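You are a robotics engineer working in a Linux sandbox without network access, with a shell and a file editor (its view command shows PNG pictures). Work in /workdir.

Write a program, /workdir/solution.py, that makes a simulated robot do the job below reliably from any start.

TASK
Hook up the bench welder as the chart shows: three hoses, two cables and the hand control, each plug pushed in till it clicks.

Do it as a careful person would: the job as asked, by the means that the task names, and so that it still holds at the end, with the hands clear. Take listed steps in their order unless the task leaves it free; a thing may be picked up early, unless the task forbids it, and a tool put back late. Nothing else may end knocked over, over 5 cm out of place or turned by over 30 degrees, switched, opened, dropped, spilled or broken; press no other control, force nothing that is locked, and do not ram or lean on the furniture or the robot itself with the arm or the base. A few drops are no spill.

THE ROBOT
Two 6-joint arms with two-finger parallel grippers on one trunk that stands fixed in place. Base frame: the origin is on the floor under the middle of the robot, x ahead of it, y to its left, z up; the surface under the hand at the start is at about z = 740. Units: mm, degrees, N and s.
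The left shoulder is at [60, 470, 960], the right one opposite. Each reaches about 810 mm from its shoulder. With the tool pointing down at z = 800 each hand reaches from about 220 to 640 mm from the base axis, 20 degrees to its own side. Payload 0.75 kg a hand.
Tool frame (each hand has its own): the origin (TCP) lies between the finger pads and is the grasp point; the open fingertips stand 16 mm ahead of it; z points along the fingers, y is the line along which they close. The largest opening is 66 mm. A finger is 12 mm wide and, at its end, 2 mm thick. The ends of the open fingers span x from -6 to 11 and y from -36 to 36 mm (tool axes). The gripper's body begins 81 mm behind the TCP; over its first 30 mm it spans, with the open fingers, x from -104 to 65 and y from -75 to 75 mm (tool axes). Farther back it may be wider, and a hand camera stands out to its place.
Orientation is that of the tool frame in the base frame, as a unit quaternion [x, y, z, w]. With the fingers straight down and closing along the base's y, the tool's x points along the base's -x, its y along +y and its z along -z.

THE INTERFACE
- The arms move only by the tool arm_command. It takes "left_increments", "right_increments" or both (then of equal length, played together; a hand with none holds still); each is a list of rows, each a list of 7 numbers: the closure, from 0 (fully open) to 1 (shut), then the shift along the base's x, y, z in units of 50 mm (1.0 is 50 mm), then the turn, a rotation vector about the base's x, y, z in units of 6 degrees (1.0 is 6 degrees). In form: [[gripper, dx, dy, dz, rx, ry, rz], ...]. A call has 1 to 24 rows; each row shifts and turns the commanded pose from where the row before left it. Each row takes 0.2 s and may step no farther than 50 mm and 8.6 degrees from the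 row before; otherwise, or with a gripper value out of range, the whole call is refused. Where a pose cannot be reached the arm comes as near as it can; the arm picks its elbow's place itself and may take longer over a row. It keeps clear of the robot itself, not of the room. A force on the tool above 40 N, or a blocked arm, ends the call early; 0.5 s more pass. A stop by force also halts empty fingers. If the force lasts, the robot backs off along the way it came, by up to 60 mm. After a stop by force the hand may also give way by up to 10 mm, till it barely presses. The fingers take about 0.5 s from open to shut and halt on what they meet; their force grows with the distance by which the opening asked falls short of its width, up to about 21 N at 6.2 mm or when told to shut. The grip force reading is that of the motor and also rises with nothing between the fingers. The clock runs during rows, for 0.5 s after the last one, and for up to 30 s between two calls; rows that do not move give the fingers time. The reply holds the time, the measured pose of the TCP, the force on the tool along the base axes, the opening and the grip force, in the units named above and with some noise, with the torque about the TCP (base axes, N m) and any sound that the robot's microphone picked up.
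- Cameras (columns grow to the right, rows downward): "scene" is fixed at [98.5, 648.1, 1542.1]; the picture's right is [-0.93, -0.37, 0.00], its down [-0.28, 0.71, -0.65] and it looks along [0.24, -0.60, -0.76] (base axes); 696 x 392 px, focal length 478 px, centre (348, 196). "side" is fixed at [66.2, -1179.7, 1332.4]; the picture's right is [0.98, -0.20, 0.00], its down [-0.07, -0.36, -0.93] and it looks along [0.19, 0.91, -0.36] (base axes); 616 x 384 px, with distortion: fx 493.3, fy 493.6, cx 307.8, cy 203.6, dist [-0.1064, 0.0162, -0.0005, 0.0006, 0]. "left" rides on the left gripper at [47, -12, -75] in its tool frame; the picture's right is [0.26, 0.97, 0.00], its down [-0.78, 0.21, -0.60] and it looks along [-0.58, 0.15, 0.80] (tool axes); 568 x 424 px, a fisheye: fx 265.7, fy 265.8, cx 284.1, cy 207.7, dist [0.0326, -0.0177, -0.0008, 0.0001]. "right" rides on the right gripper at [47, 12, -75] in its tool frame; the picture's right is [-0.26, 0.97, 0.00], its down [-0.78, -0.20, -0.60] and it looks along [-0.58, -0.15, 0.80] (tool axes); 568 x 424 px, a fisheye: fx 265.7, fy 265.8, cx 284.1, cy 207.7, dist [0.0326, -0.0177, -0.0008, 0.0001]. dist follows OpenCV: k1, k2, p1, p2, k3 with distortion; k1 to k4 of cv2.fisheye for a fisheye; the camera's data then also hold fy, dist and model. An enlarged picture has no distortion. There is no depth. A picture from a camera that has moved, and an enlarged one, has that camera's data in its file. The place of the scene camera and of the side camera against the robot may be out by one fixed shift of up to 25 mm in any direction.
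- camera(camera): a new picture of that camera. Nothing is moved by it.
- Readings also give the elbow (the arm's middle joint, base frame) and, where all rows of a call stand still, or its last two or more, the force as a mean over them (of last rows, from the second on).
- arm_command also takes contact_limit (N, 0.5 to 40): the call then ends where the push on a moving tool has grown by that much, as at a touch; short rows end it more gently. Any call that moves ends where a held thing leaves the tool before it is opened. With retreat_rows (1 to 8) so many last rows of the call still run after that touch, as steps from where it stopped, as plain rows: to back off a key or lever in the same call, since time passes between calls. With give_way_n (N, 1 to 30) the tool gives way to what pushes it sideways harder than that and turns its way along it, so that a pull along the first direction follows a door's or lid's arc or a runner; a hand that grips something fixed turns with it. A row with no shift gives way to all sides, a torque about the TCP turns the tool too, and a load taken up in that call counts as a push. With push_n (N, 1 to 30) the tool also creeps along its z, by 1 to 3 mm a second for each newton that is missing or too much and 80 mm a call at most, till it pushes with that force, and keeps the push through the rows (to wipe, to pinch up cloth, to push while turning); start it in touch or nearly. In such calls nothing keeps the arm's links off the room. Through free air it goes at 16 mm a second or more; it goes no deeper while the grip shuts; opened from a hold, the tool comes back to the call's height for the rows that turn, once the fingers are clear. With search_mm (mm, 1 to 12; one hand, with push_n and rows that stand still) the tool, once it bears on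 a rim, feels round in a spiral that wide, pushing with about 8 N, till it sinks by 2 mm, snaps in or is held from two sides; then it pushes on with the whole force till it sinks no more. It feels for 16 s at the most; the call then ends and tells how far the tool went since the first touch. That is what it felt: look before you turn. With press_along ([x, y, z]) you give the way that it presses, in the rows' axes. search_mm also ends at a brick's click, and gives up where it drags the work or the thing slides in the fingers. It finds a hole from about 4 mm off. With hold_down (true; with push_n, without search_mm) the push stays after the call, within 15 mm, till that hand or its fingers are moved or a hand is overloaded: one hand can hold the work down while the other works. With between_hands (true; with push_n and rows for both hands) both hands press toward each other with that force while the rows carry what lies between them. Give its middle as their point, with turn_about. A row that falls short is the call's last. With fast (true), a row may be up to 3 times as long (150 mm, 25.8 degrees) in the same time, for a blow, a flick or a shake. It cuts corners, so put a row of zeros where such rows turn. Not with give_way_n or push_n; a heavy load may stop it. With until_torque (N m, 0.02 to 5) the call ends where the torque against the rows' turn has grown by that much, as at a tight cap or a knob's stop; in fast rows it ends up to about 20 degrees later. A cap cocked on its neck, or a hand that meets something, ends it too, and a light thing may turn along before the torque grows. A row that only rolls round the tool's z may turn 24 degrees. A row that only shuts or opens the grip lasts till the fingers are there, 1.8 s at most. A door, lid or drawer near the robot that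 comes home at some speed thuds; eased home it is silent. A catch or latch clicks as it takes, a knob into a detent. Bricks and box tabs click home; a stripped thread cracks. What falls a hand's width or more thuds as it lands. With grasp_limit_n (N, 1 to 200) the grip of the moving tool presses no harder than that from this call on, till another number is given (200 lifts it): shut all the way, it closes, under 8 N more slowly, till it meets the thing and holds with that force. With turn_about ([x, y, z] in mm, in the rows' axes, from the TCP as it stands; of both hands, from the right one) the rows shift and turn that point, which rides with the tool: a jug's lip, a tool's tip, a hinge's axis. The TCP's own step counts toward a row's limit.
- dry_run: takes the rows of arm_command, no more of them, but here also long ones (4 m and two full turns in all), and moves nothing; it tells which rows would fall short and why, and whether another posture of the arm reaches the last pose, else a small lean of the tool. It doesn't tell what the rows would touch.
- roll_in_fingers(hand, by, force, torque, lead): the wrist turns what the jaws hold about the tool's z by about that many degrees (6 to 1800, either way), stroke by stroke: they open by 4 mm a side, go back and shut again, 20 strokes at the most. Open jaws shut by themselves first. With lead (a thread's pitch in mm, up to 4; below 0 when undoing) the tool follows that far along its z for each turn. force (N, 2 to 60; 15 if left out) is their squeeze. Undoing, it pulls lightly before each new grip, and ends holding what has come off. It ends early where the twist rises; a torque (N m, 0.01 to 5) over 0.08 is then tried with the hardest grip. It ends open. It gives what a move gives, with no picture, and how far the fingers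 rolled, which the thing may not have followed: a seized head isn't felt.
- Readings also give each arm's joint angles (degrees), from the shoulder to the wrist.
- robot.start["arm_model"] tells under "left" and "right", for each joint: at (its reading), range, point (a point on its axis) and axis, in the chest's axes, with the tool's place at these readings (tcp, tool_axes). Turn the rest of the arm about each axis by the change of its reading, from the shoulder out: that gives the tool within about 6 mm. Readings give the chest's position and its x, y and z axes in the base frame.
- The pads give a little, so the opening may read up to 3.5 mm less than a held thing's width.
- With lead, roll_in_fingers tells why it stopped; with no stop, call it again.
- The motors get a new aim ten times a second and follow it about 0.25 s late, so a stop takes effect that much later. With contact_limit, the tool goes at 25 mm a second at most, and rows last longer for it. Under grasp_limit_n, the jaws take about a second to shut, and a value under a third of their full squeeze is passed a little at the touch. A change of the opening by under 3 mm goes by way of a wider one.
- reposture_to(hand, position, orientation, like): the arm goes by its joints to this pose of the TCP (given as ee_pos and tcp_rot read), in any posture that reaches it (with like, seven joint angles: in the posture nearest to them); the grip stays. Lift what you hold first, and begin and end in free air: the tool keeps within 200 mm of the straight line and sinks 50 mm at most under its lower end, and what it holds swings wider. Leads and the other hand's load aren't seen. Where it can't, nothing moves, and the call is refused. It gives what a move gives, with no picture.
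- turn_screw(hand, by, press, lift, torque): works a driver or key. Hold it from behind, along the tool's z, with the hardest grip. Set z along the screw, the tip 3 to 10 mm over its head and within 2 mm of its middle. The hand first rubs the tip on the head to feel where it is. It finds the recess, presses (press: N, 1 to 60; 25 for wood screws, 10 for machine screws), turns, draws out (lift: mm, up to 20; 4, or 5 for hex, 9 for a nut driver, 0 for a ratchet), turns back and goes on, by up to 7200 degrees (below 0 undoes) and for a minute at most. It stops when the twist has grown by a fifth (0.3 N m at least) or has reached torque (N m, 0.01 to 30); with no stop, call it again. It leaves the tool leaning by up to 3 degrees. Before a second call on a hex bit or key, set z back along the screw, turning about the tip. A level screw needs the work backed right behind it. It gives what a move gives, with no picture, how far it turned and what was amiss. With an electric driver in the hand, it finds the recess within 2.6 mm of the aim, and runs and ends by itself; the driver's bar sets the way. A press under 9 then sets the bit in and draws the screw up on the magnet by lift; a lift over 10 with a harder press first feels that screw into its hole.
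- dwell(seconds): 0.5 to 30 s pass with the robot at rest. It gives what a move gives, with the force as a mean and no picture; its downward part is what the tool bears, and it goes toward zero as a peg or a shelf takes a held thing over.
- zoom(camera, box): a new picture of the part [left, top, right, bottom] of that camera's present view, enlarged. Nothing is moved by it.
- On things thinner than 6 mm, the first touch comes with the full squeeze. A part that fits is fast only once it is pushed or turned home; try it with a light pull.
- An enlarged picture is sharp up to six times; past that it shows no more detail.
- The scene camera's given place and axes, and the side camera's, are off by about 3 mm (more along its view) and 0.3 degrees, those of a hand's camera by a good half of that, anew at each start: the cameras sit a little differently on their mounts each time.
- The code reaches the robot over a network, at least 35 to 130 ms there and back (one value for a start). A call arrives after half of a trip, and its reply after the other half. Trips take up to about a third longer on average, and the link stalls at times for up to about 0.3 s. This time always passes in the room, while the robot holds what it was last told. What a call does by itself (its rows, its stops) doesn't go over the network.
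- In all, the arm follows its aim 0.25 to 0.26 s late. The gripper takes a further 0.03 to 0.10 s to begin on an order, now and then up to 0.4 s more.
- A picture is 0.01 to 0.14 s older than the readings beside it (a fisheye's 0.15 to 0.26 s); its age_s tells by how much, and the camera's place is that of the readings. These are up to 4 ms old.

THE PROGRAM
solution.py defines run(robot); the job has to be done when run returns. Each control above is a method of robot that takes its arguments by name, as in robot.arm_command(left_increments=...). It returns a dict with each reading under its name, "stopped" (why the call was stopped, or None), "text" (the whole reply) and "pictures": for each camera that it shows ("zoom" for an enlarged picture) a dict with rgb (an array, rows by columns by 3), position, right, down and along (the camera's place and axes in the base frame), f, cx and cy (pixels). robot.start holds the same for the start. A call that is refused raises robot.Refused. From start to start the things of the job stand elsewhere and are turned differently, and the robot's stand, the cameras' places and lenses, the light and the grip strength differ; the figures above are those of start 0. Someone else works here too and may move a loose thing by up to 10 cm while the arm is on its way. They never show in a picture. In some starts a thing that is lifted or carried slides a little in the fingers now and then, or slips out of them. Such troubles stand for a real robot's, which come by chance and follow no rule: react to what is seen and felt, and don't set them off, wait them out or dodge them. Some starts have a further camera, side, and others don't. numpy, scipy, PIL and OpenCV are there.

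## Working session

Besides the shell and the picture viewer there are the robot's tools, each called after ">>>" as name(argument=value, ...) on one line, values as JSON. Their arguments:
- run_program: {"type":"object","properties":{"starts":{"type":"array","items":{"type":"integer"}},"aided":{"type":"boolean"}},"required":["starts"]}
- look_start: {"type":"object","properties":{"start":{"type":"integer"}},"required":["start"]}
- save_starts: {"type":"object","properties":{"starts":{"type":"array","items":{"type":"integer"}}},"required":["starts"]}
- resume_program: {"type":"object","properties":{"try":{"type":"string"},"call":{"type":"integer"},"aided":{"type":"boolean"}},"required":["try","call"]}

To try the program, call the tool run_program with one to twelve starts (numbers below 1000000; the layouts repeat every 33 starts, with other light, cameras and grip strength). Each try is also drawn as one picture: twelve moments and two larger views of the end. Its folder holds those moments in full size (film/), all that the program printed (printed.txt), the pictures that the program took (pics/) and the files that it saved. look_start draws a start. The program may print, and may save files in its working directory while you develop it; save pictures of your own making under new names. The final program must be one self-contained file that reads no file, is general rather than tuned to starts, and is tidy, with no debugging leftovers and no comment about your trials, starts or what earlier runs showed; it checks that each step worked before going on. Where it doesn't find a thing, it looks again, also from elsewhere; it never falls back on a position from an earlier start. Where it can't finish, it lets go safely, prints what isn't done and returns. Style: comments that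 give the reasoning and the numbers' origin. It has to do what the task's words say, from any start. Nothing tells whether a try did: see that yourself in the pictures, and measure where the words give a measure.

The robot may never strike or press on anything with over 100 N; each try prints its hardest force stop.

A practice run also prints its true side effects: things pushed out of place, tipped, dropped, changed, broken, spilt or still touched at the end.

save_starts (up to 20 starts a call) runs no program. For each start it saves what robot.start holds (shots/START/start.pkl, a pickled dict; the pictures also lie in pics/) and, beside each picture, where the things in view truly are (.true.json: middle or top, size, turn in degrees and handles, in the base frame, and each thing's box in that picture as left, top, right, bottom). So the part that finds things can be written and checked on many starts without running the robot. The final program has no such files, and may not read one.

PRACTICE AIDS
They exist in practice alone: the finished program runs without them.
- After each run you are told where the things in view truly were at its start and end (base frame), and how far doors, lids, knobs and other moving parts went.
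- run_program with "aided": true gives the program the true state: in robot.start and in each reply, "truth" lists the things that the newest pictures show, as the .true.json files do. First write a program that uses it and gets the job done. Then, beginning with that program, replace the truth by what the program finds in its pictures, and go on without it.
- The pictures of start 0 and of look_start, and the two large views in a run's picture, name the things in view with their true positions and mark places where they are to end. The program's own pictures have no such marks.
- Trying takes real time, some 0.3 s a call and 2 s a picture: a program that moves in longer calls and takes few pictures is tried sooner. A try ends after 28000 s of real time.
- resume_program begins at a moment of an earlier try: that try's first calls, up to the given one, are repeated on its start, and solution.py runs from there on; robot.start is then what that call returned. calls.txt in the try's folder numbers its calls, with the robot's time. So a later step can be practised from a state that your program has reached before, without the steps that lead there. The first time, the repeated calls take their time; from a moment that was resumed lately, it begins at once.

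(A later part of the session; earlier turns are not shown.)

View /workdir/v/a.png

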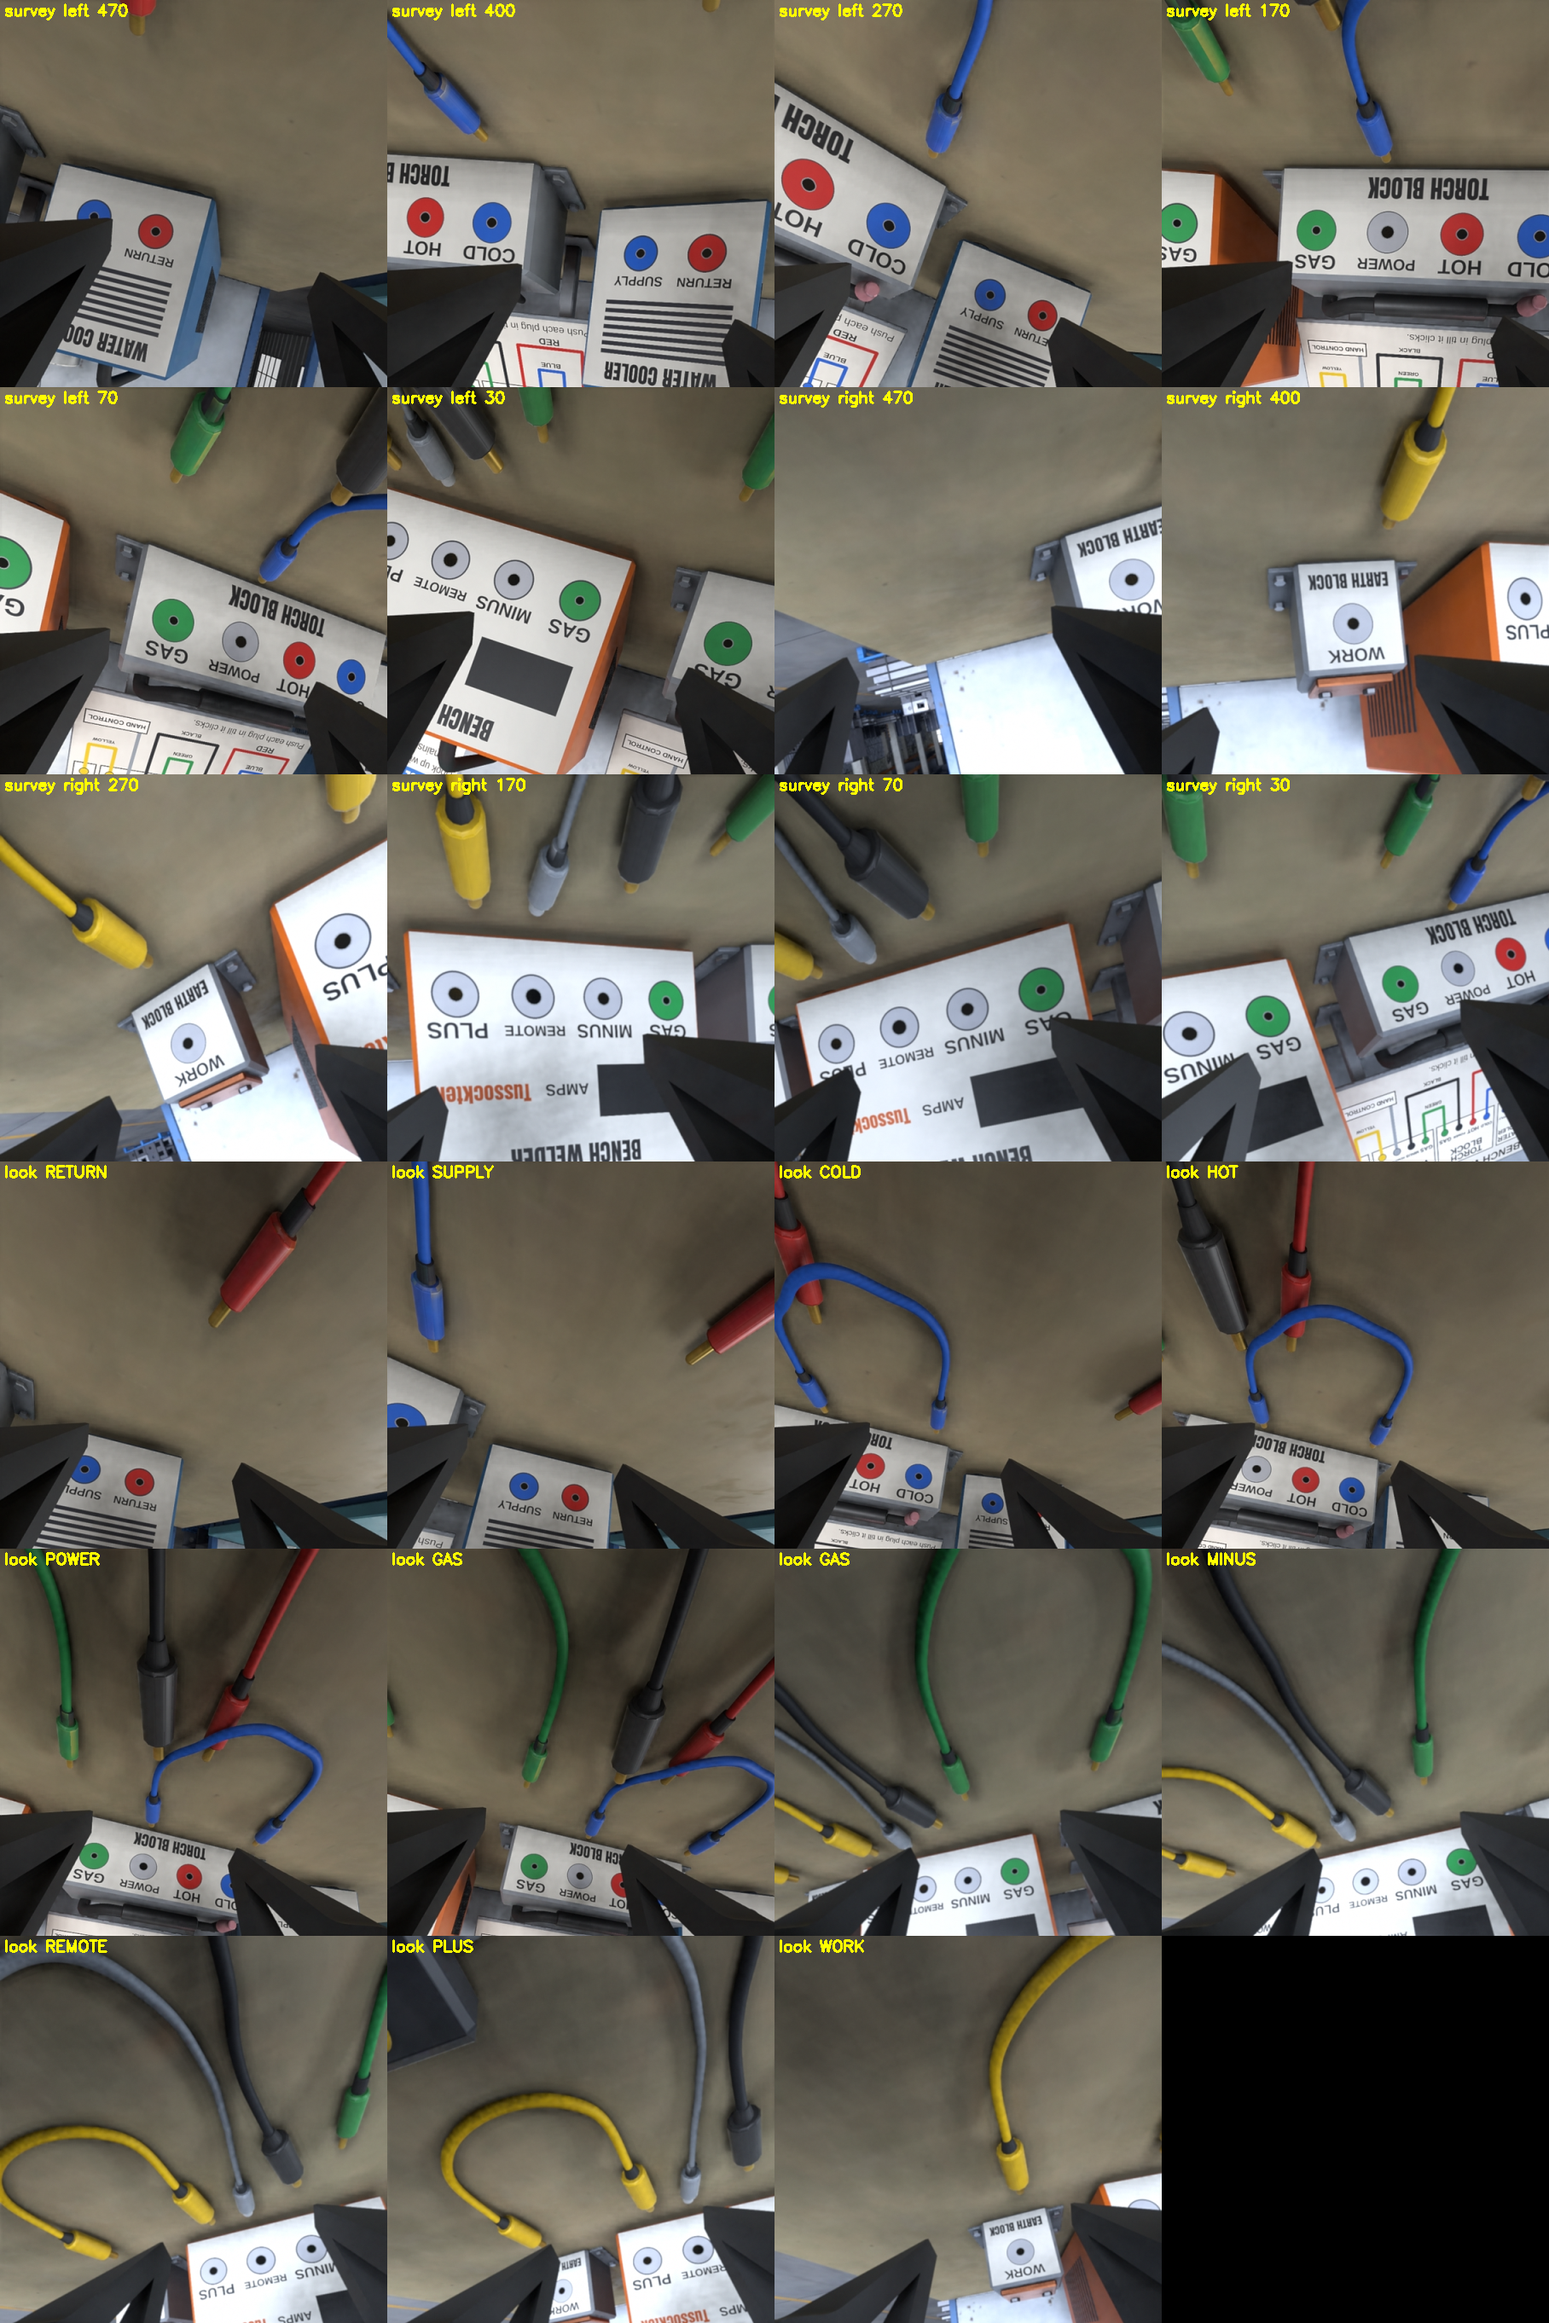

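>>> run_program(starts=[13,19,24,29,31,8], aided=true)

```text
start 13: the program ran to its end; ended at 75 s after 54 calls; force stops 0; side effects: none; picture: runs/019_start13/film.png
truly, at the start (base frame, mm): blue hose middle [389.0, 258.0, 744.0]; blue plug middle [442.0, 346.0, 748.0], turned -70.0 degrees; blue plug middle [486.0, 224.0, 748.0], turned -70.0 degrees; red hose middle [379.0, 250.0, 744.0]; red plug middle [454.0, 406.0, 748.0], turned -72.0 degrees; red plug middle [530.0, 165.0, 748.0], turned -72.0 degrees; green hose middle [425.0, 79.0, 744.0]; green plug middle [516.0, 107.0, 747.0], turned -109.0 degrees; green plug middle [479.0, 0.0, 747.0], turned -109.0 degrees; black cable middle [333.0, -59.0, 745.0]; black plug middle [431.0, 74.0, 751.0], turned -81.0 degrees; black plug middle [468.0, -154.0, 751.0], turned -81.0 degrees; yellow cable middle [393.0, -351.0, 745.0]; yellow plug middle [468.0, -274.0, 751.0], turned -85.0 degrees; yellow plug middle [481.0, -412.0, 751.0], turned -85.0 degrees; grey lead middle [337.0, -238.0, 745.0]
truly, at the end (base frame, mm): blue hose middle [389.0, 258.0, 744.0]; blue plug middle [442.0, 346.0, 748.0], turned -70.0 degrees; blue plug middle [486.0, 224.0, 748.0], turned -70.0 degrees; red hose middle [379.0, 250.0, 744.0]; red plug middle [454.0, 406.0, 748.0], turned -72.0 degrees; red plug middle [530.0, 165.0, 748.0], turned -72.0 degrees; green hose middle [425.0, 79.0, 744.0]; green plug middle [516.0, 107.0, 747.0], turned -109.0 degrees; green plug middle [479.0, 0.0, 747.0], turned -109.0 degrees; black cable middle [333.0, -59.0, 745.0]; black plug middle [431.0, 74.0, 751.0], turned -81.0 degrees; black plug middle [468.0, -154.0, 751.0], turned -81.0 degrees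; yellow cable middle [393.0, -351.0, 745.0]; yellow plug middle [468.0, -274.0, 751.0], turned -85.0 degrees; yellow plug middle [481.0, -412.0, 751.0], turned -85.0 degrees; grey lead middle [337.0, -238.0, 745.0]
left 470 [('red', None)] 0.12 [ 0.09 -0.31 -0.38  0.15 -0.05 -0.06]
left 400 [('blue', 'SUPPLY'), ('blue', 'COLD'), ('red', 'RETURN'), ('red', 'HOT')] 0.41 [-0.47 -0.62 -0.96 -1.07 -0.04  0.48]
left 270 [('red', 'RETURN'), ('blue', 'SUPPLY'), ('blue', 'COLD')] 0.38 [-0.15 -0.26 -0.59 -0.21 -0.15 -0.01]
left 170 [('blue', 'COLD'), ('red', 'HOT'), ('grey', 'POWER'), ('green', 'GAS'), ('green', None)] 0.39 [-0.26 -0.34 -0.55 -0.8   0.24  0.05]
left 70 [('blue', 'COLD'), ('red', 'HOT'), ('grey', 'POWER'), ('green', 'GAS')] 0.46 [-0.21  0.02 -1.3  -0.1  -0.26 -0.22]
left 30 [('grey', 'POWER'), ('green', 'GAS'), ('green', 'GAS'), ('grey', 'MINUS'), ('wide', 'REMOTE'), ('grey', 'PLUS')] 0.73 [-0.34 -1.72  0.05 -0.79  0.32  0.38]
right 470 [] 0.13 [-0.19  0.02 -0.7  -0.25 -0.27  0.44]
right 400 [('grey', 'WORK'), ('grey', 'PLUS'), ('wide', 'REMOTE'), ('grey', 'MINUS')] 0.42 [ 1.56 -1.44 -0.91  3.14  0.68 -1.87]
right 270 [('grey', 'WORK'), ('grey', 'PLUS'), ('wide', 'REMOTE')] 0.79 [-0.03 -0.21 -1.08  0.52 -0.3  -0.87]
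right 170 [('green', 'GAS'), ('green', 'GAS'), ('grey', 'MINUS'), ('wide', 'REMOTE'), ('grey', 'PLUS')] 0.45 [ 0.17 -0.01 -1.51  0.64 -0.09 -1.03]
right 70 [('wide', 'REMOTE'), ('grey', 'MINUS'), ('green', 'GAS'), ('green', 'GAS')] 0.92 [ 0.15  0.31 -1.7  -0.05 -0.59 -0.18]
right 30 [('green', 'GAS'), ('green', 'GAS'), ('grey', 'POWER'), ('red', 'HOT'), ('blue', 'COLD')] 0.69 [-0.   -1.71 -0.29  0.02 -0.09 -0.2 ]
water cooler [564.22 386.22  13.17]
torch block [571.4  130.03   0.5 ]
welder [ 555.43 -165.62   -6.33]
earth block [ 575.84 -384.66    0.45]
[-0.19  0.08 -0.07 -0.73  0.25  0.34] [-0.45  0.48  3.27 -0.06  0.1  -0.01]
[ 0.59 -0.13  0.2  -0.43 -1.87  4.75] [-1.77  1.34 -1.2   0.01  0.12 -0.01]
RETURN 0 True None [ 29.   2. 142. 110. -25. -75.] 1.03
SUPPLY 0 True None [ 39.   8. 132. 118. -32. -76.] 0.57
COLD 0 True None [ 49.  13. 123. 124. -32. -84.] 1.32
HOT 0 True None [ 55.  20. 112. 128. -38. -84.] 0.82
POWER 0 True None [ 60.  28.  99. 133. -45. -88.] 0.6
GAS 0 True None [ 63.  36.  84. 138. -51. -92.] 0.62
GAS 0 True None [ 63.  35.  87. 137. -52. -91.] 0.97
MINUS 0 True None [ 59.  26. 102. 133. -45. -86.] 0.62
REMOTE 0 True None [ 56.  18. 115. 128. -40. -83.] 0.56
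PLUS 0 True None [ 52.  11. 127. 122. -34. -79.] 0.36
WORK -15 True None [ 30.   4. 138. 112. -25. -80.] 0.95

start 19: the program ran to its end; ended at 72 s after 54 calls; force stops 0; side effects: none; picture: runs/019_start19/film.png
truly, at the start (base frame, mm): blue hose middle [390.0, 130.0, 744.0]; blue plug middle [473.0, 193.0, 748.0], turned -90.0 degrees; blue plug middle [467.0, 65.0, 748.0], turned -90.0 degrees; red hose middle [332.0, 221.0, 745.0]; red plug middle [409.0, 370.0, 748.0], turned -74.0 degrees; red plug middle [483.0, 141.0, 748.0], turned -72.0 degrees; green hose middle [326.0, -73.0, 744.0]; green plug middle [405.0, -18.0, 747.0], turned -91.0 degrees; green plug middle [402.0, -131.0, 747.0], turned -91.0 degrees; black cable middle [272.0, -90.0, 744.0]; black plug middle [357.0, 50.0, 751.0], turned -76.0 degrees; black plug middle [414.0, -173.0, 751.0], turned -76.0 degrees; yellow cable middle [353.0, -357.0, 745.0]; yellow plug middle [441.0, -295.0, 751.0], turned -95.0 degrees; yellow plug middle [429.0, -433.0, 751.0], turned -95.0 degrees; grey lead middle [296.0, -264.0, 745.0]
truly, at the end (base frame, mm): blue hose middle [390.0, 130.0, 744.0]; blue plug middle [473.0, 193.0, 748.0], turned -90.0 degrees; blue plug middle [467.0, 65.0, 748.0], turned -90.0 degrees; red hose middle [332.0, 221.0, 745.0]; red plug middle [409.0, 370.0, 748.0], turned -74.0 degrees; red plug middle [483.0, 141.0, 748.0], turned -72.0 degrees; green hose middle [326.0, -73.0, 744.0]; green plug middle [405.0, -18.0, 747.0], turned -91.0 degrees; green plug middle [402.0, -131.0, 747.0], turned -91.0 degrees; black cable middle [272.0, -90.0, 744.0]; black plug middle [357.0, 50.0, 751.0], turned -76.0 degrees; black plug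 middle [414.0, -173.0, 751.0], turned -76.0 degrees; yellow cable middle [353.0, -357.0, 745.0]; yellow plug middle [441.0, -295.0, 751.0], turned -95.0 degrees; yellow plug middle [429.0, -433.0, 751.0], turned -95.0 degrees; grey lead middle [296.0, -264.0, 745.0]
left 470 [] 0.04 [-0.51 -0.31 -0.65 -0.95  0.39  0.6 ]
left 400 [('red', 'RETURN'), ('blue', 'SUPPLY')] 0.25 [ 0.81 -0.24 -0.8   1.22 -0.51 -0.91]
left 270 [('red', 'RETURN'), ('blue', 'SUPPLY')] 0.21 [-0.   -0.06 -0.6  -0.47 -0.34  0.18]
left 170 [('blue', 'COLD'), ('red', 'HOT'), ('green', 'GAS'), ('grey', 'POWER')] 0.37 [ 0.19 -0.08 -0.67 -0.51 -0.03  0.08]
left 70 [('blue', 'COLD'), ('red', 'HOT'), ('grey', 'POWER'), ('green', 'GAS')] 0.37 [ 0.18 -0.48 -0.75  0.12 -0.45  0.01]
left 30 [('red', 'HOT'), ('grey', 'POWER'), ('green', 'GAS'), ('green', None)] 0.49 [-0.1  -1.82 -0.16 -0.16  0.33  0.01]
right 470 [('grey', None)] 0.18 [-0.25 -0.15 -0.6  -0.25  0.42  0.48]
right 400 [('grey', 'MINUS'), ('grey', 'WORK'), ('wide', 'REMOTE'), ('grey', 'PLUS')] 0.43 [ 0.07 -0.73 -0.72  0.04  0.01 -0.15]
right 270 [('grey', 'PLUS'), ('wide', 'REMOTE'), ('grey', 'MINUS')] 0.53 [ 0.09 -0.18 -0.58  0.08 -0.33 -0.09]
right 170 [('green', 'GAS'), ('grey', 'POWER'), ('green', 'GAS'), ('grey', 'MINUS')] 0.62 [ 0.15 -0.15 -0.9  -0.17 -0.08 -0.37]
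right 70 [('wide', 'REMOTE'), ('grey', 'MINUS'), ('green', 'GAS'), ('green', 'GAS')] 0.59 [ 0.18 -0.28 -0.67  0.02 -0.43  0.24]
right 30 [('green', 'GAS'), ('grey', 'POWER'), ('red', 'HOT'), ('blue', 'COLD')] 0.42 [-0.24 -1.72 -0.09 -0.6   0.06  0.24]
water cooler [519.83 333.87  -2.01]
torch block [509.74  75.36   0.26]
welder [ 486.36 -219.91    0.42]
earth block [ 512.29 -439.13    0.46]
[-1.12  0.02  0.31  1.76  3.02  1.23] [ 0.44  0.83 -0.47 -0.02 -0.01 -0.01]
[ 0.69 -0.18  0.1  -0.97  2.31 -2.64] [-0.31 -0.34 -0.84  0.    0.08 -0.  ]
RETURN 0 True None [ 30.  -7. 152.  94. -18. -74.] 2.34
SUPPLY 0 True None [ 45.  -2. 145. 107. -27. -76.] 1.38
COLD 0 True None [ 64.  15. 120. 125. -43. -77.] 1.08
HOT 0 True None [ 68.  22. 108. 130. -48. -82.] 1.75
POWER 0 True None [ 71.  31.  92. 134. -55. -85.] 0.81
GAS 0 True None [ 70.  37.  85. 138. -57. -83.] 1.52
GAS 0 True None [ 67.  18. 117. 129. -46. -71.] 0.49
MINUS 0 True None [ 64.  10. 129. 124. -42. -68.] 0.44
REMOTE 0 True None [ 58.   2. 140. 117. -36. -65.] 0.56
PLUS 0 True None [ 50.  -5. 149. 109. -30. -64.] 1.37
WORK -15 True None [ 24.  -9. 154. 104. -25. -68.] 0.8

start 24: the program ran to its end; ended at 73 s after 54 calls; force stops 0; side effects: none; picture: runs/019_start24/film.png
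truly, at the start (base frame, mm): blue hose middle [247.0, 230.0, 749.0]; blue plug middle [307.0, 304.0, 748.0], turned -79.0 degrees; blue plug middle [338.0, 213.0, 749.0], turned -58.0 degrees; red hose middle [263.0, 297.0, 744.0]; red plug middle [347.0, 450.0, 748.0], turned -73.0 degrees; red plug middle [408.0, 205.0, 748.0], turned -75.0 degrees; green hose middle [280.0, 88.0, 744.0]; green plug middle [368.0, 128.0, 747.0], turned -101.0 degrees; green plug middle [344.0, 18.0, 747.0], turned -102.0 degrees; black cable middle [288.0, -50.0, 746.0]; black plug middle [400.0, 78.0, 751.0], turned -81.0 degrees; black plug middle [410.0, -148.0, 751.0], turned -80.0 degrees; yellow cable middle [252.0, -315.0, 745.0]; yellow plug middle [310.0, -238.0, 751.0], turned -92.0 degrees; yellow plug middle [306.0, -376.0, 751.0], turned -91.0 degrees; grey lead middle [290.0, -214.0, 745.0]
truly, at the end (base frame, mm): blue hose middle [247.0, 230.0, 749.0]; blue plug middle [307.0, 304.0, 748.0], turned -79.0 degrees; blue plug middle [338.0, 213.0, 749.0], turned -58.0 degrees; red hose middle [263.0, 297.0, 744.0]; red plug middle [347.0, 450.0, 748.0], turned -73.0 degrees; red plug middle [408.0, 205.0, 748.0], turned -75.0 degrees; green hose middle [280.0, 88.0, 744.0]; green plug middle [368.0, 128.0, 747.0], turned -101.0 degrees; green plug middle [344.0, 18.0, 747.0], turned -102.0 degrees; black cable middle [288.0, -50.0, 746.0]; black plug middle [400.0, 78.0, 751.0], turned -81.0 degrees; black plug middle [410.0, -148.0, 751.0], turned -80.0 degrees; yellow cable middle [252.0, -315.0, 745.0]; yellow plug middle [310.0, -238.0, 751.0], turned -92.0 degrees; yellow plug middle [306.0, -376.0, 751.0], turned -91.0 degrees; grey lead middle [290.0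, -214.0, 745.0]
left 470 [('red', 'RETURN'), ('blue', 'SUPPLY')] 0.23 [-0.26 -0.6  -0.47 -0.15  0.26  0.18]
left 400 [('blue', 'SUPPLY'), ('red', 'RETURN'), ('blue', None)] 0.29 [-0.22 -1.12 -0.73 -0.62  0.36  0.11]
left 270 [('red', 'RETURN'), ('blue', 'SUPPLY'), ('blue', None)] 0.29 [ 0.01 -0.1  -0.8  -0.02 -0.39 -0.2 ]
left 170 [('blue', 'COLD'), ('red', 'HOT'), ('green', 'GAS'), ('grey', 'POWER')] 0.45 [-0.06 -0.3  -0.82 -0.12  0.34 -0.43]
left 70 [('blue', 'COLD'), ('red', 'HOT'), ('grey', 'POWER'), ('green', 'GAS')] 0.4 [ 0.15 -0.21 -1.24  0.19 -0.43 -0.24]
left 30 [('green', 'GAS'), ('green', 'GAS'), ('grey', 'MINUS'), ('wide', 'REMOTE')] 0.62 [-0.13 -1.7  -0.11 -0.74  0.04  0.57]
right 470 [('grey', 'WORK')] 0.2 [-0.6  -0.02 -0.52 -1.15 -0.32  0.92]
right 400 [('grey', 'WORK'), ('grey', 'PLUS'), ('wide', 'REMOTE')] 0.6 [ 0.35 -0.98 -0.94  0.68  0.32 -0.43]
right 270 [('grey', 'WORK'), ('grey', 'PLUS'), ('wide', 'REMOTE')] 0.57 [ 0.09 -0.32 -0.47 -0.3  -0.43  0.36]
right 170 [('green', 'GAS'), ('grey', 'MINUS'), ('wide', 'REMOTE')] 0.57 [ 0.15 -0.15 -1.07 -0.22 -0.19 -0.05]
right 70 [('wide', 'REMOTE'), ('grey', 'MINUS'), ('green', 'GAS')] 0.45 [ 0.28 -0.14 -1.   -0.12 -0.75  0.14]
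right 30 [('green', 'GAS'), ('green', 'GAS'), ('grey', 'POWER'), ('red', 'HOT')] 0.79 [-0.28 -1.85  0.27 -0.98  0.35  0.87]
water cooler [480.03 374.54  14.26]
torch block [465.99 124.38  -0.07]
welder [ 465.87 -165.27    0.1 ]
earth block [ 466.33 -390.13    0.21]
[ 0.7   0.16 -0.08 -2.28  1.48  1.33] [ 0.72 -2.79 -0.99 -0.04 -0.03  0.03]
[ 0.82  0.33 -0.18 -2.8   1.57  3.56] [ 0.75  1.58 -1.42 -0.02 -0.05 -0.01]
RETURN 0 True None [ 46.  -8. 153. 117. -35. -65.] 0.73
SUPPLY 0 True None [ 53.   0. 142. 122. -40. -64.] 0.4
COLD 0 True None [ 65.   6. 135. 124. -40. -68.] 0.46
HOT 0 True None [ 70.  13. 123. 129. -45. -71.] 0.23
POWER 0 True None [ 73.  22. 110. 134. -50. -75.] 0.38
GAS 0 True None [ 75.  30.  94. 138. -56. -80.] 0.35
GAS 0 True None [ 73.  25. 106. 135. -51. -78.] 1.08
MINUS 0 True None [ 70.  16. 119. 131. -47. -74.] 0.73
REMOTE 0 True None [ 67.   8. 131. 126. -42. -71.] 0.2
PLUS 0 True None [ 62.   0. 142. 120. -37. -69.] 0.13
WORK 0 True None [ 34. -19. 163. 105. -22. -78.] 0.94

start 29: the program ran to its end; ended at 80 s after 54 calls; force stops 0; side effects: none; picture: runs/019_start29/film.png
truly, at the start (base frame, mm): blue hose middle [352.0, 317.0, 744.0]; blue plug middle [408.0, 395.0, 748.0], turned -75.0 degrees; blue plug middle [444.0, 303.0, 748.0], turned -57.0 degrees; red hose middle [328.0, 352.0, 744.0]; red plug middle [445.0, 486.0, 748.0], turned -85.0 degrees; red plug middle [446.0, 225.0, 748.0], turned -90.0 degrees; green hose middle [319.0, 11.0, 744.0]; green plug middle [379.0, 87.0, 747.0], turned -75.0 degrees; green plug middle [409.0, -22.0, 747.0], turned -75.0 degrees; black cable middle [323.0, 8.0, 744.0]; black plug middle [421.0, 140.0, 751.0], turned -81.0 degrees; black plug middle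 [456.0, -88.0, 751.0], turned -81.0 degrees; yellow cable middle [318.0, -294.0, 746.0]; yellow plug middle [358.0, -189.0, 751.0], turned -66.0 degrees; yellow plug middle [413.0, -315.0, 751.0], turned -66.0 degrees; grey lead middle [330.0, -171.0, 745.0]
truly, at the end (base frame, mm): blue hose middle [352.0, 317.0, 744.0]; blue plug middle [408.0, 395.0, 748.0], turned -75.0 degrees; blue plug middle [444.0, 303.0, 748.0], turned -57.0 degrees; red hose middle [328.0, 352.0, 744.0]; red plug middle [445.0, 486.0, 748.0], turned -85.0 degrees; red plug middle [446.0, 225.0, 748.0], turned -90.0 degrees; green hose middle [319.0, 11.0, 744.0]; green plug middle [379.0, 87.0, 747.0], turned -75.0 degrees; green plug middle [409.0, -22.0, 747.0], turned -75.0 degrees; black cable middle [323.0, 8.0, 744.0]; black plug middle [421.0, 140.0, 751.0], turned -81.0 degrees; black plug middle [456.0, -88.0, 751.0], turned -81.0 degrees; yellow cable middle [318.0, -294.0, 746.0]; yellow plug middle [358.0, -189.0, 751.0], turned -66.0 degrees; yellow plug middle [413.0, -315.0, 751.0], turned -66.0 degrees; grey lead middle [330.0, -171.0, 745.0]
left 470 [('red', 'RETURN'), ('blue', 'SUPPLY')] 0.2 [ 0.01 -0.17 -0.71  0.75 -0.04 -0.43]
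left 400 [('red', 'RETURN'), ('blue', 'COLD'), ('blue', 'SUPPLY'), ('red', 'HOT')] 0.2 [-0.28 -0.65 -0.83 -0.77  0.07  0.72]
left 270 [('blue', 'SUPPLY'), ('blue', 'COLD'), ('red', 'HOT')] 0.23 [ 0.1  -0.09 -0.58 -0.46 -0.07  0.3 ]
left 170 [('blue', 'COLD'), ('red', 'HOT'), ('grey', 'POWER'), ('green', 'GAS'), ('green', None)] 0.42 [ 0.09 -0.14 -0.76 -0.25  0.14 -0.36]
left 70 [('blue', 'COLD'), ('red', 'HOT'), ('grey', 'POWER'), ('green', 'GAS'), ('green', None)] 0.48 [ 0.09 -0.18 -0.84 -0.13 -0.3   0.18]
left 30 [('green', 'GAS'), ('green', 'GAS'), ('grey', 'MINUS'), ('wide', 'REMOTE'), ('grey', 'PLUS')] 0.54 [-0.12 -1.72  0.13 -0.81  0.21  0.39]
right 470 [('grey', 'WORK')] 0.4 [ 0.47 -0.01 -0.58  1.25 -0.64 -0.61]
right 400 [('grey', 'WORK'), ('grey', 'PLUS')] 0.64 [ 0.14 -0.63 -0.84  0.37 -0.03 -0.55]
right 270 [('grey', 'WORK'), ('grey', 'PLUS')] 0.55 [-0.02 -0.31 -0.77 -0.04 -0.16 -0.29]
right 170 [('grey', 'PLUS'), ('green', 'GAS'), ('wide', 'REMOTE'), ('grey', 'MINUS')] 0.5 [ 0.04 -0.18 -0.62 -0.68  0.07  0.3 ]
right 70 [('grey', 'PLUS'), ('wide', 'REMOTE'), ('grey', 'MINUS'), ('green', 'GAS')] 0.38 [ 0.14 -0.3  -0.66 -0.4  -0.16  0.14]
right 30 [('grey', 'MINUS'), ('green', 'GAS'), ('green', 'GAS'), ('grey', 'POWER'), ('red', 'HOT')] 0.37 [-0.04 -1.69 -0.14 -0.21 -0.01  0.2 ]
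water cooler [516.32 426.18  -4.22]
torch block [522.41 168.12  -0.63]
welder [ 519.2  -121.56   -0.52]
earth block [ 516.6  -346.23   -0.76]
[ 0.08 -0.43  0.25  2.78 -1.99  0.18] [ 1.02 -0.31 -1.23 -0.02 -0.11 -0.  ]
[-0.51 -0.08  0.19  0.    0.94  0.03] [ 0.86 -0.23 -1.93  0.02 -0.08  0.01]
RETURN -15 True None [ -18.   -8.  154. -106.  -19.   72.] 0.77
SUPPLY 15 True None [ 31.  -6. 151. 103. -22. -71.] 0.71
COLD 0 True None [ 50.   5. 137. 112. -28. -75.] 0.49
HOT 0 True None [ 57.  12. 126. 119. -33. -76.] 0.25
POWER 0 True None [ 63.  19. 115. 124. -39. -79.] 0.47
GAS 0 True None [ 66.  27. 101. 130. -45. -82.] 0.36
GAS 0 True None [ 70.  34.  89. 136. -54. -84.] 1.01
MINUS 0 True None [ 67.  26. 103. 132. -48. -81.] 0.64
REMOTE 0 True None [ 63.  18. 116. 127. -42. -77.] 0.29
PLUS 0 True None [ 58.  10. 128. 121. -37. -74.] 0.15
WORK 0 True None [ 38.  -5. 149. 103. -23. -72.] 1.13

start 31: the program ran to its end; ended at 72 s after 54 calls; force stops 0; side effects: none; picture: runs/019_start31/film.png
truly, at the start (base frame, mm): blue hose middle [290.0, 404.0, 744.0]; blue plug middle [389.0, 431.0, 748.0], turned -114.0 degrees; blue plug middle [336.0, 312.0, 748.0], turned -114.0 degrees; red hose middle [257.0, 396.0, 744.0]; red plug middle [380.0, 517.0, 748.0], turned -92.0 degrees; red plug middle [370.0, 265.0, 748.0], turned -92.0 degrees; green hose middle [357.0, 107.0, 744.0]; green plug middle [443.0, 149.0, 747.0], turned -100.0 degrees; green plug middle [423.0, 38.0, 747.0], turned -100.0 degrees; black cable middle [274.0, 92.0, 744.0]; black plug middle [405.0, 192.0, 751.0], turned -97.0 degrees; black plug middle [375.0, -37.0, 751.0], turned -97.0 degrees; yellow cable middle [305.0, -267.0, 745.0]; yellow plug middle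 [373.0, -185.0, 751.0], turned -82.0 degrees; yellow plug middle [392.0, -322.0, 751.0], turned -82.0 degrees; grey lead middle [300.0, -147.0, 745.0]
truly, at the end (base frame, mm): blue hose middle [290.0, 404.0, 744.0]; blue plug middle [389.0, 431.0, 748.0], turned -114.0 degrees; blue plug middle [336.0, 312.0, 748.0], turned -114.0 degrees; red hose middle [257.0, 396.0, 744.0]; red plug middle [380.0, 517.0, 748.0], turned -92.0 degrees; red plug middle [370.0, 265.0, 748.0], turned -92.0 degrees; green hose middle [357.0, 107.0, 744.0]; green plug middle [443.0, 149.0, 747.0], turned -100.0 degrees; green plug middle [423.0, 38.0, 747.0], turned -100.0 degrees; black cable middle [274.0, 92.0, 744.0]; black plug middle [405.0, 192.0, 751.0], turned -97.0 degrees; black plug middle [375.0, -37.0, 751.0], turned -97.0 degrees; yellow cable middle [305.0, -267.0, 745.0]; yellow plug middle [373.0, -185.0, 751.0], turned -82.0 degrees; yellow plug middle [392.0, -322.0, 751.0], turned -82.0 degrees; grey lead middle [300.0, -147.0, 745.0]
left 470 [('red', 'RETURN'), ('blue', 'SUPPLY')] 0.15 [-0.16 -0.19 -0.59 -0.25  0.02  0.1 ]
left 400 [('blue', 'SUPPLY'), ('blue', 'COLD'), ('red', 'HOT'), ('grey', 'POWER')] 0.28 [-0.45 -0.89 -0.62 -0.65  0.14  0.43]
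left 270 [('blue', 'SUPPLY'), ('blue', 'COLD'), ('red', 'HOT'), ('grey', 'POWER')] 0.36 [ 0.45 -0.29 -0.25  0.09 -0.47  0.11]
left 170 [('red', 'HOT'), ('grey', 'POWER'), ('green', 'GAS'), ('green', 'GAS'), ('grey', 'MINUS')] 0.31 [ 0.05 -0.12 -0.66 -0.6  -0.03 -0.03]
left 70 [('red', 'HOT'), ('grey', 'POWER'), ('green', 'GAS'), ('green', 'GAS')] 0.52 [ 0.09 -0.37 -0.52 -0.28 -0.28  0.2 ]
left 30 [('green', 'GAS'), ('grey', 'MINUS'), ('wide', 'REMOTE'), ('grey', 'PLUS')] 0.4 [-0.27 -1.85  0.14 -0.96  0.25  0.93]
right 470 [] 0.23 [-0.2   0.32 -0.59 -0.35 -0.28  0.22]
right 400 [('grey', 'WORK')] 0.43 [ 0.22 -0.37 -0.58 -0.23 -0.38  0.13]
right 270 [('grey', 'WORK')] 0.45 [ 0.45  0.09 -0.64 -0.24 -0.61  0.3 ]
right 170 [('green', 'GAS'), ('grey', 'PLUS'), ('grey', 'MINUS'), ('wide', 'REMOTE')] 0.71 [-0.06 -0.11 -0.71 -0.23  0.33 -0.33]
right 70 [('grey', 'WORK'), ('grey', 'PLUS'), ('wide', 'REMOTE'), ('grey', 'MINUS'), ('green', 'GAS')] 1.02 [ 0.1  -0.22 -1.06  0.02 -0.59  0.02]
right 30 [('grey', 'MINUS'), ('green', 'GAS'), ('green', 'GAS'), ('grey', 'POWER')] 0.47 [-0.18 -1.77  0.05 -1.17  0.07  0.53]
water cooler [564.74 467.32  17.66]
torch block [522.89 219.46  -0.61]
welder [511.86 -76.71  -6.31]
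earth block [ 517.81 -295.59   -1.01]
[-0.17  0.25  0.3   1.55 -2.5   9.42] [-0.4   0.37 -0.49 -0.05  0.03 -0.03]
[-1.56 -0.3  -0.11  3.28  1.91  2.88] [ 1.73 -1.06 -1.05 -0.05 -0.03  0.02]
RETURN 0 True None [ 16.  -2. 146. 102. -16. -85.] 0.95
SUPPLY 0 True None [ 28.   4. 137. 112. -24. -87.] 1.26
COLD 0 True None [ 42.  -1. 144. 107. -22. -84.] 0.81
HOT 0 True None [ 52.   5. 135. 116. -29. -85.] 1.79
POWER 0 True None [ 59.  12. 125. 121. -34. -85.] 0.59
GAS 0 True None [ 63.  19. 113. 127. -39. -89.] 0.77
GAS 0 True None [  69.   32.   91.  134.  -45. -100.] 0.41
MINUS 0 True None [ 72.  37.  84. 135. -60. -84.] 0.71
REMOTE 0 True None [ 70.  28. 100. 131. -54. -79.] 0.74
PLUS 0 True None [ 68.  19. 115. 126. -49. -75.] 0.18
WORK 0 True None [ 49.   1. 143. 107. -30. -74.] 1.41

start 8: the program ran to its end; ended at 72 s after 54 calls; force stops 0; side effects: none; picture: runs/019_start8/film.png
truly, at the start (base frame, mm): blue hose middle [259.0, 367.0, 744.0]; blue plug middle [343.0, 425.0, 748.0], turned -95.0 degrees; blue plug middle [333.0, 295.0, 748.0], turned -95.0 degrees; red hose middle [248.0, 389.0, 744.0]; red plug middle [389.0, 488.0, 748.0], turned -102.0 degrees; red plug middle [337.0, 241.0, 748.0], turned -102.0 degrees; green hose middle [259.0, 81.0, 744.0]; green plug middle [334.0, 136.0, 747.0], turned -92.0 degrees; green plug middle [339.0, 30.0, 747.0], turned -87.0 degrees; black cable middle [269.0, 75.0, 745.0]; black plug middle [385.0, 195.0, 751.0], turned -85.0 degrees; black plug middle [389.0, -34.0, 751.0], turned -87.0 degrees; yellow cable middle [272.0, -210.0, 745.0]; yellow plug middle [371.0, -192.0, 751.0], turned -117.0 degrees; yellow plug middle [308.0, -315.0, 751.0], turned -117.0 degrees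; grey lead middle [285.0, -101.0, 745.0]
truly, at the end (base frame, mm): blue hose middle [259.0, 367.0, 744.0]; blue plug middle [343.0, 425.0, 748.0], turned -95.0 degrees; blue plug middle [333.0, 295.0, 748.0], turned -95.0 degrees; red hose middle [248.0, 389.0, 744.0]; red plug middle [389.0, 488.0, 748.0], turned -102.0 degrees; red plug middle [337.0, 241.0, 748.0], turned -102.0 degrees; green hose middle [259.0, 81.0, 744.0]; green plug middle [334.0, 136.0, 747.0], turned -92.0 degrees; green plug middle [339.0, 30.0, 747.0], turned -87.0 degrees; black cable middle [269.0, 75.0, 745.0]; black plug middle [385.0, 195.0, 751.0], turned -85.0 degrees; black plug middle [389.0, -34.0, 751.0], turned -87.0 degrees; yellow cable middle [272.0, -210.0, 745.0]; yellow plug middle [371.0, -192.0, 751.0], turned -117.0 degrees; yellow plug middle [308.0, -315.0, 751.0], turned -117.0 degrees; grey lead middle [285.0, -101.0, 745.0]
left 470 [('red', 'RETURN'), ('blue', 'SUPPLY'), ('blue', None)] 0.29 [-0.45 -0.16 -0.48 -0.75 -0.33  0.68]
left 400 [('grey', 'POWER'), ('red', 'HOT'), ('blue', 'COLD')] 0.44 [ 0.13 -0.37 -0.53  0.11 -0.62 -0.24]
left 270 [('blue', 'SUPPLY'), ('blue', 'COLD'), ('red', 'HOT'), ('grey', 'POWER')] 0.33 [ 0.39 -0.3  -0.42  0.03 -0.28  0.29]
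left 170 [('green', 'GAS'), ('grey', 'POWER'), ('green', 'GAS'), ('grey', 'MINUS')] 0.34 [ 0.24  0.05 -1.09  0.04 -0.11 -0.45]
left 70 [('grey', 'POWER'), ('green', 'GAS'), ('green', 'GAS'), ('grey', 'MINUS')] 0.41 [-0.01 -0.2  -0.76 -0.28 -0.1   0.18]
left 30 [('green', 'GAS'), ('grey', 'MINUS'), ('wide', 'REMOTE'), ('grey', 'PLUS')] 0.51 [-0.27 -1.57  0.08 -0.77  0.27  0.36]
right 470 [] 0.22 [-0.15 -0.32 -0.3  -0.35  0.2   0.52]
right 400 [('grey', None), ('grey', 'WORK')] 0.36 [-0.11 -0.75 -0.6  -0.83 -0.3   0.62]
right 270 [('grey', 'WORK')] 0.56 [ 0.08 -0.17 -0.85  0.24 -0.23 -0.5 ]
right 170 [('grey', 'PLUS'), ('green', 'GAS'), ('wide', 'REMOTE'), ('grey', 'MINUS')] 0.61 [ 0.04 -0.28 -0.69 -0.31  0.11 -0.03]
right 70 [('grey', 'PLUS'), ('wide', 'REMOTE'), ('grey', 'MINUS')] 0.62 [ 0.14 -0.32 -0.83 -0.33 -0.5   0.09]
right 30 [('wide', 'REMOTE'), ('grey', 'MINUS'), ('green', 'GAS'), ('green', 'GAS')] 0.52 [-0.18 -2.01  0.28 -0.72  0.24  0.33]
water cooler [470.39 475.61  11.04]
torch block [469.55 232.89   0.57]
welder [474.95 -54.81   2.18]
earth block [ 475.55 -281.5     0.81]
[ 0.63  0.03 -0.12 -4.41  0.92 -0.14] [-1.47 -1.48  1.16  0.12  0.13  0.02]
[ 2.31  0.94 -0.87 -5.29 -1.26  4.74] [-1.08  2.01 -0.58 -0.    0.06 -0.01]
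RETURN 0 True None [  9. -22. 166. 105. -13. -84.] 1.47
SUPPLY 0 True None [ 31. -15. 159. 111. -25. -70.] 0.81
COLD 0 True None [ 51.  -8. 153. 115. -31. -66.] 0.54
HOT 0 True None [ 60.   0. 144. 120. -36. -65.] 0.82
POWER 0 True None [ 66.   8. 132. 127. -41. -68.] 0.39
GAS 0 True None [ 70.  16. 119. 132. -46. -72.] 0.72
GAS -15 True None [ 72.  26. 103. 136. -44. -86.] 0.21
MINUS 15 True None [ 69.  23. 106. 136. -37. -95.] 1.56
REMOTE 0 True None [ 69.  21. 110. 137. -45. -82.] 1.05
PLUS 0 True None [ 66.  14. 122. 131. -40. -78.] 0.34
WORK 0 True None [ 54.  -4. 148. 118. -30. -71.] 1.02
```

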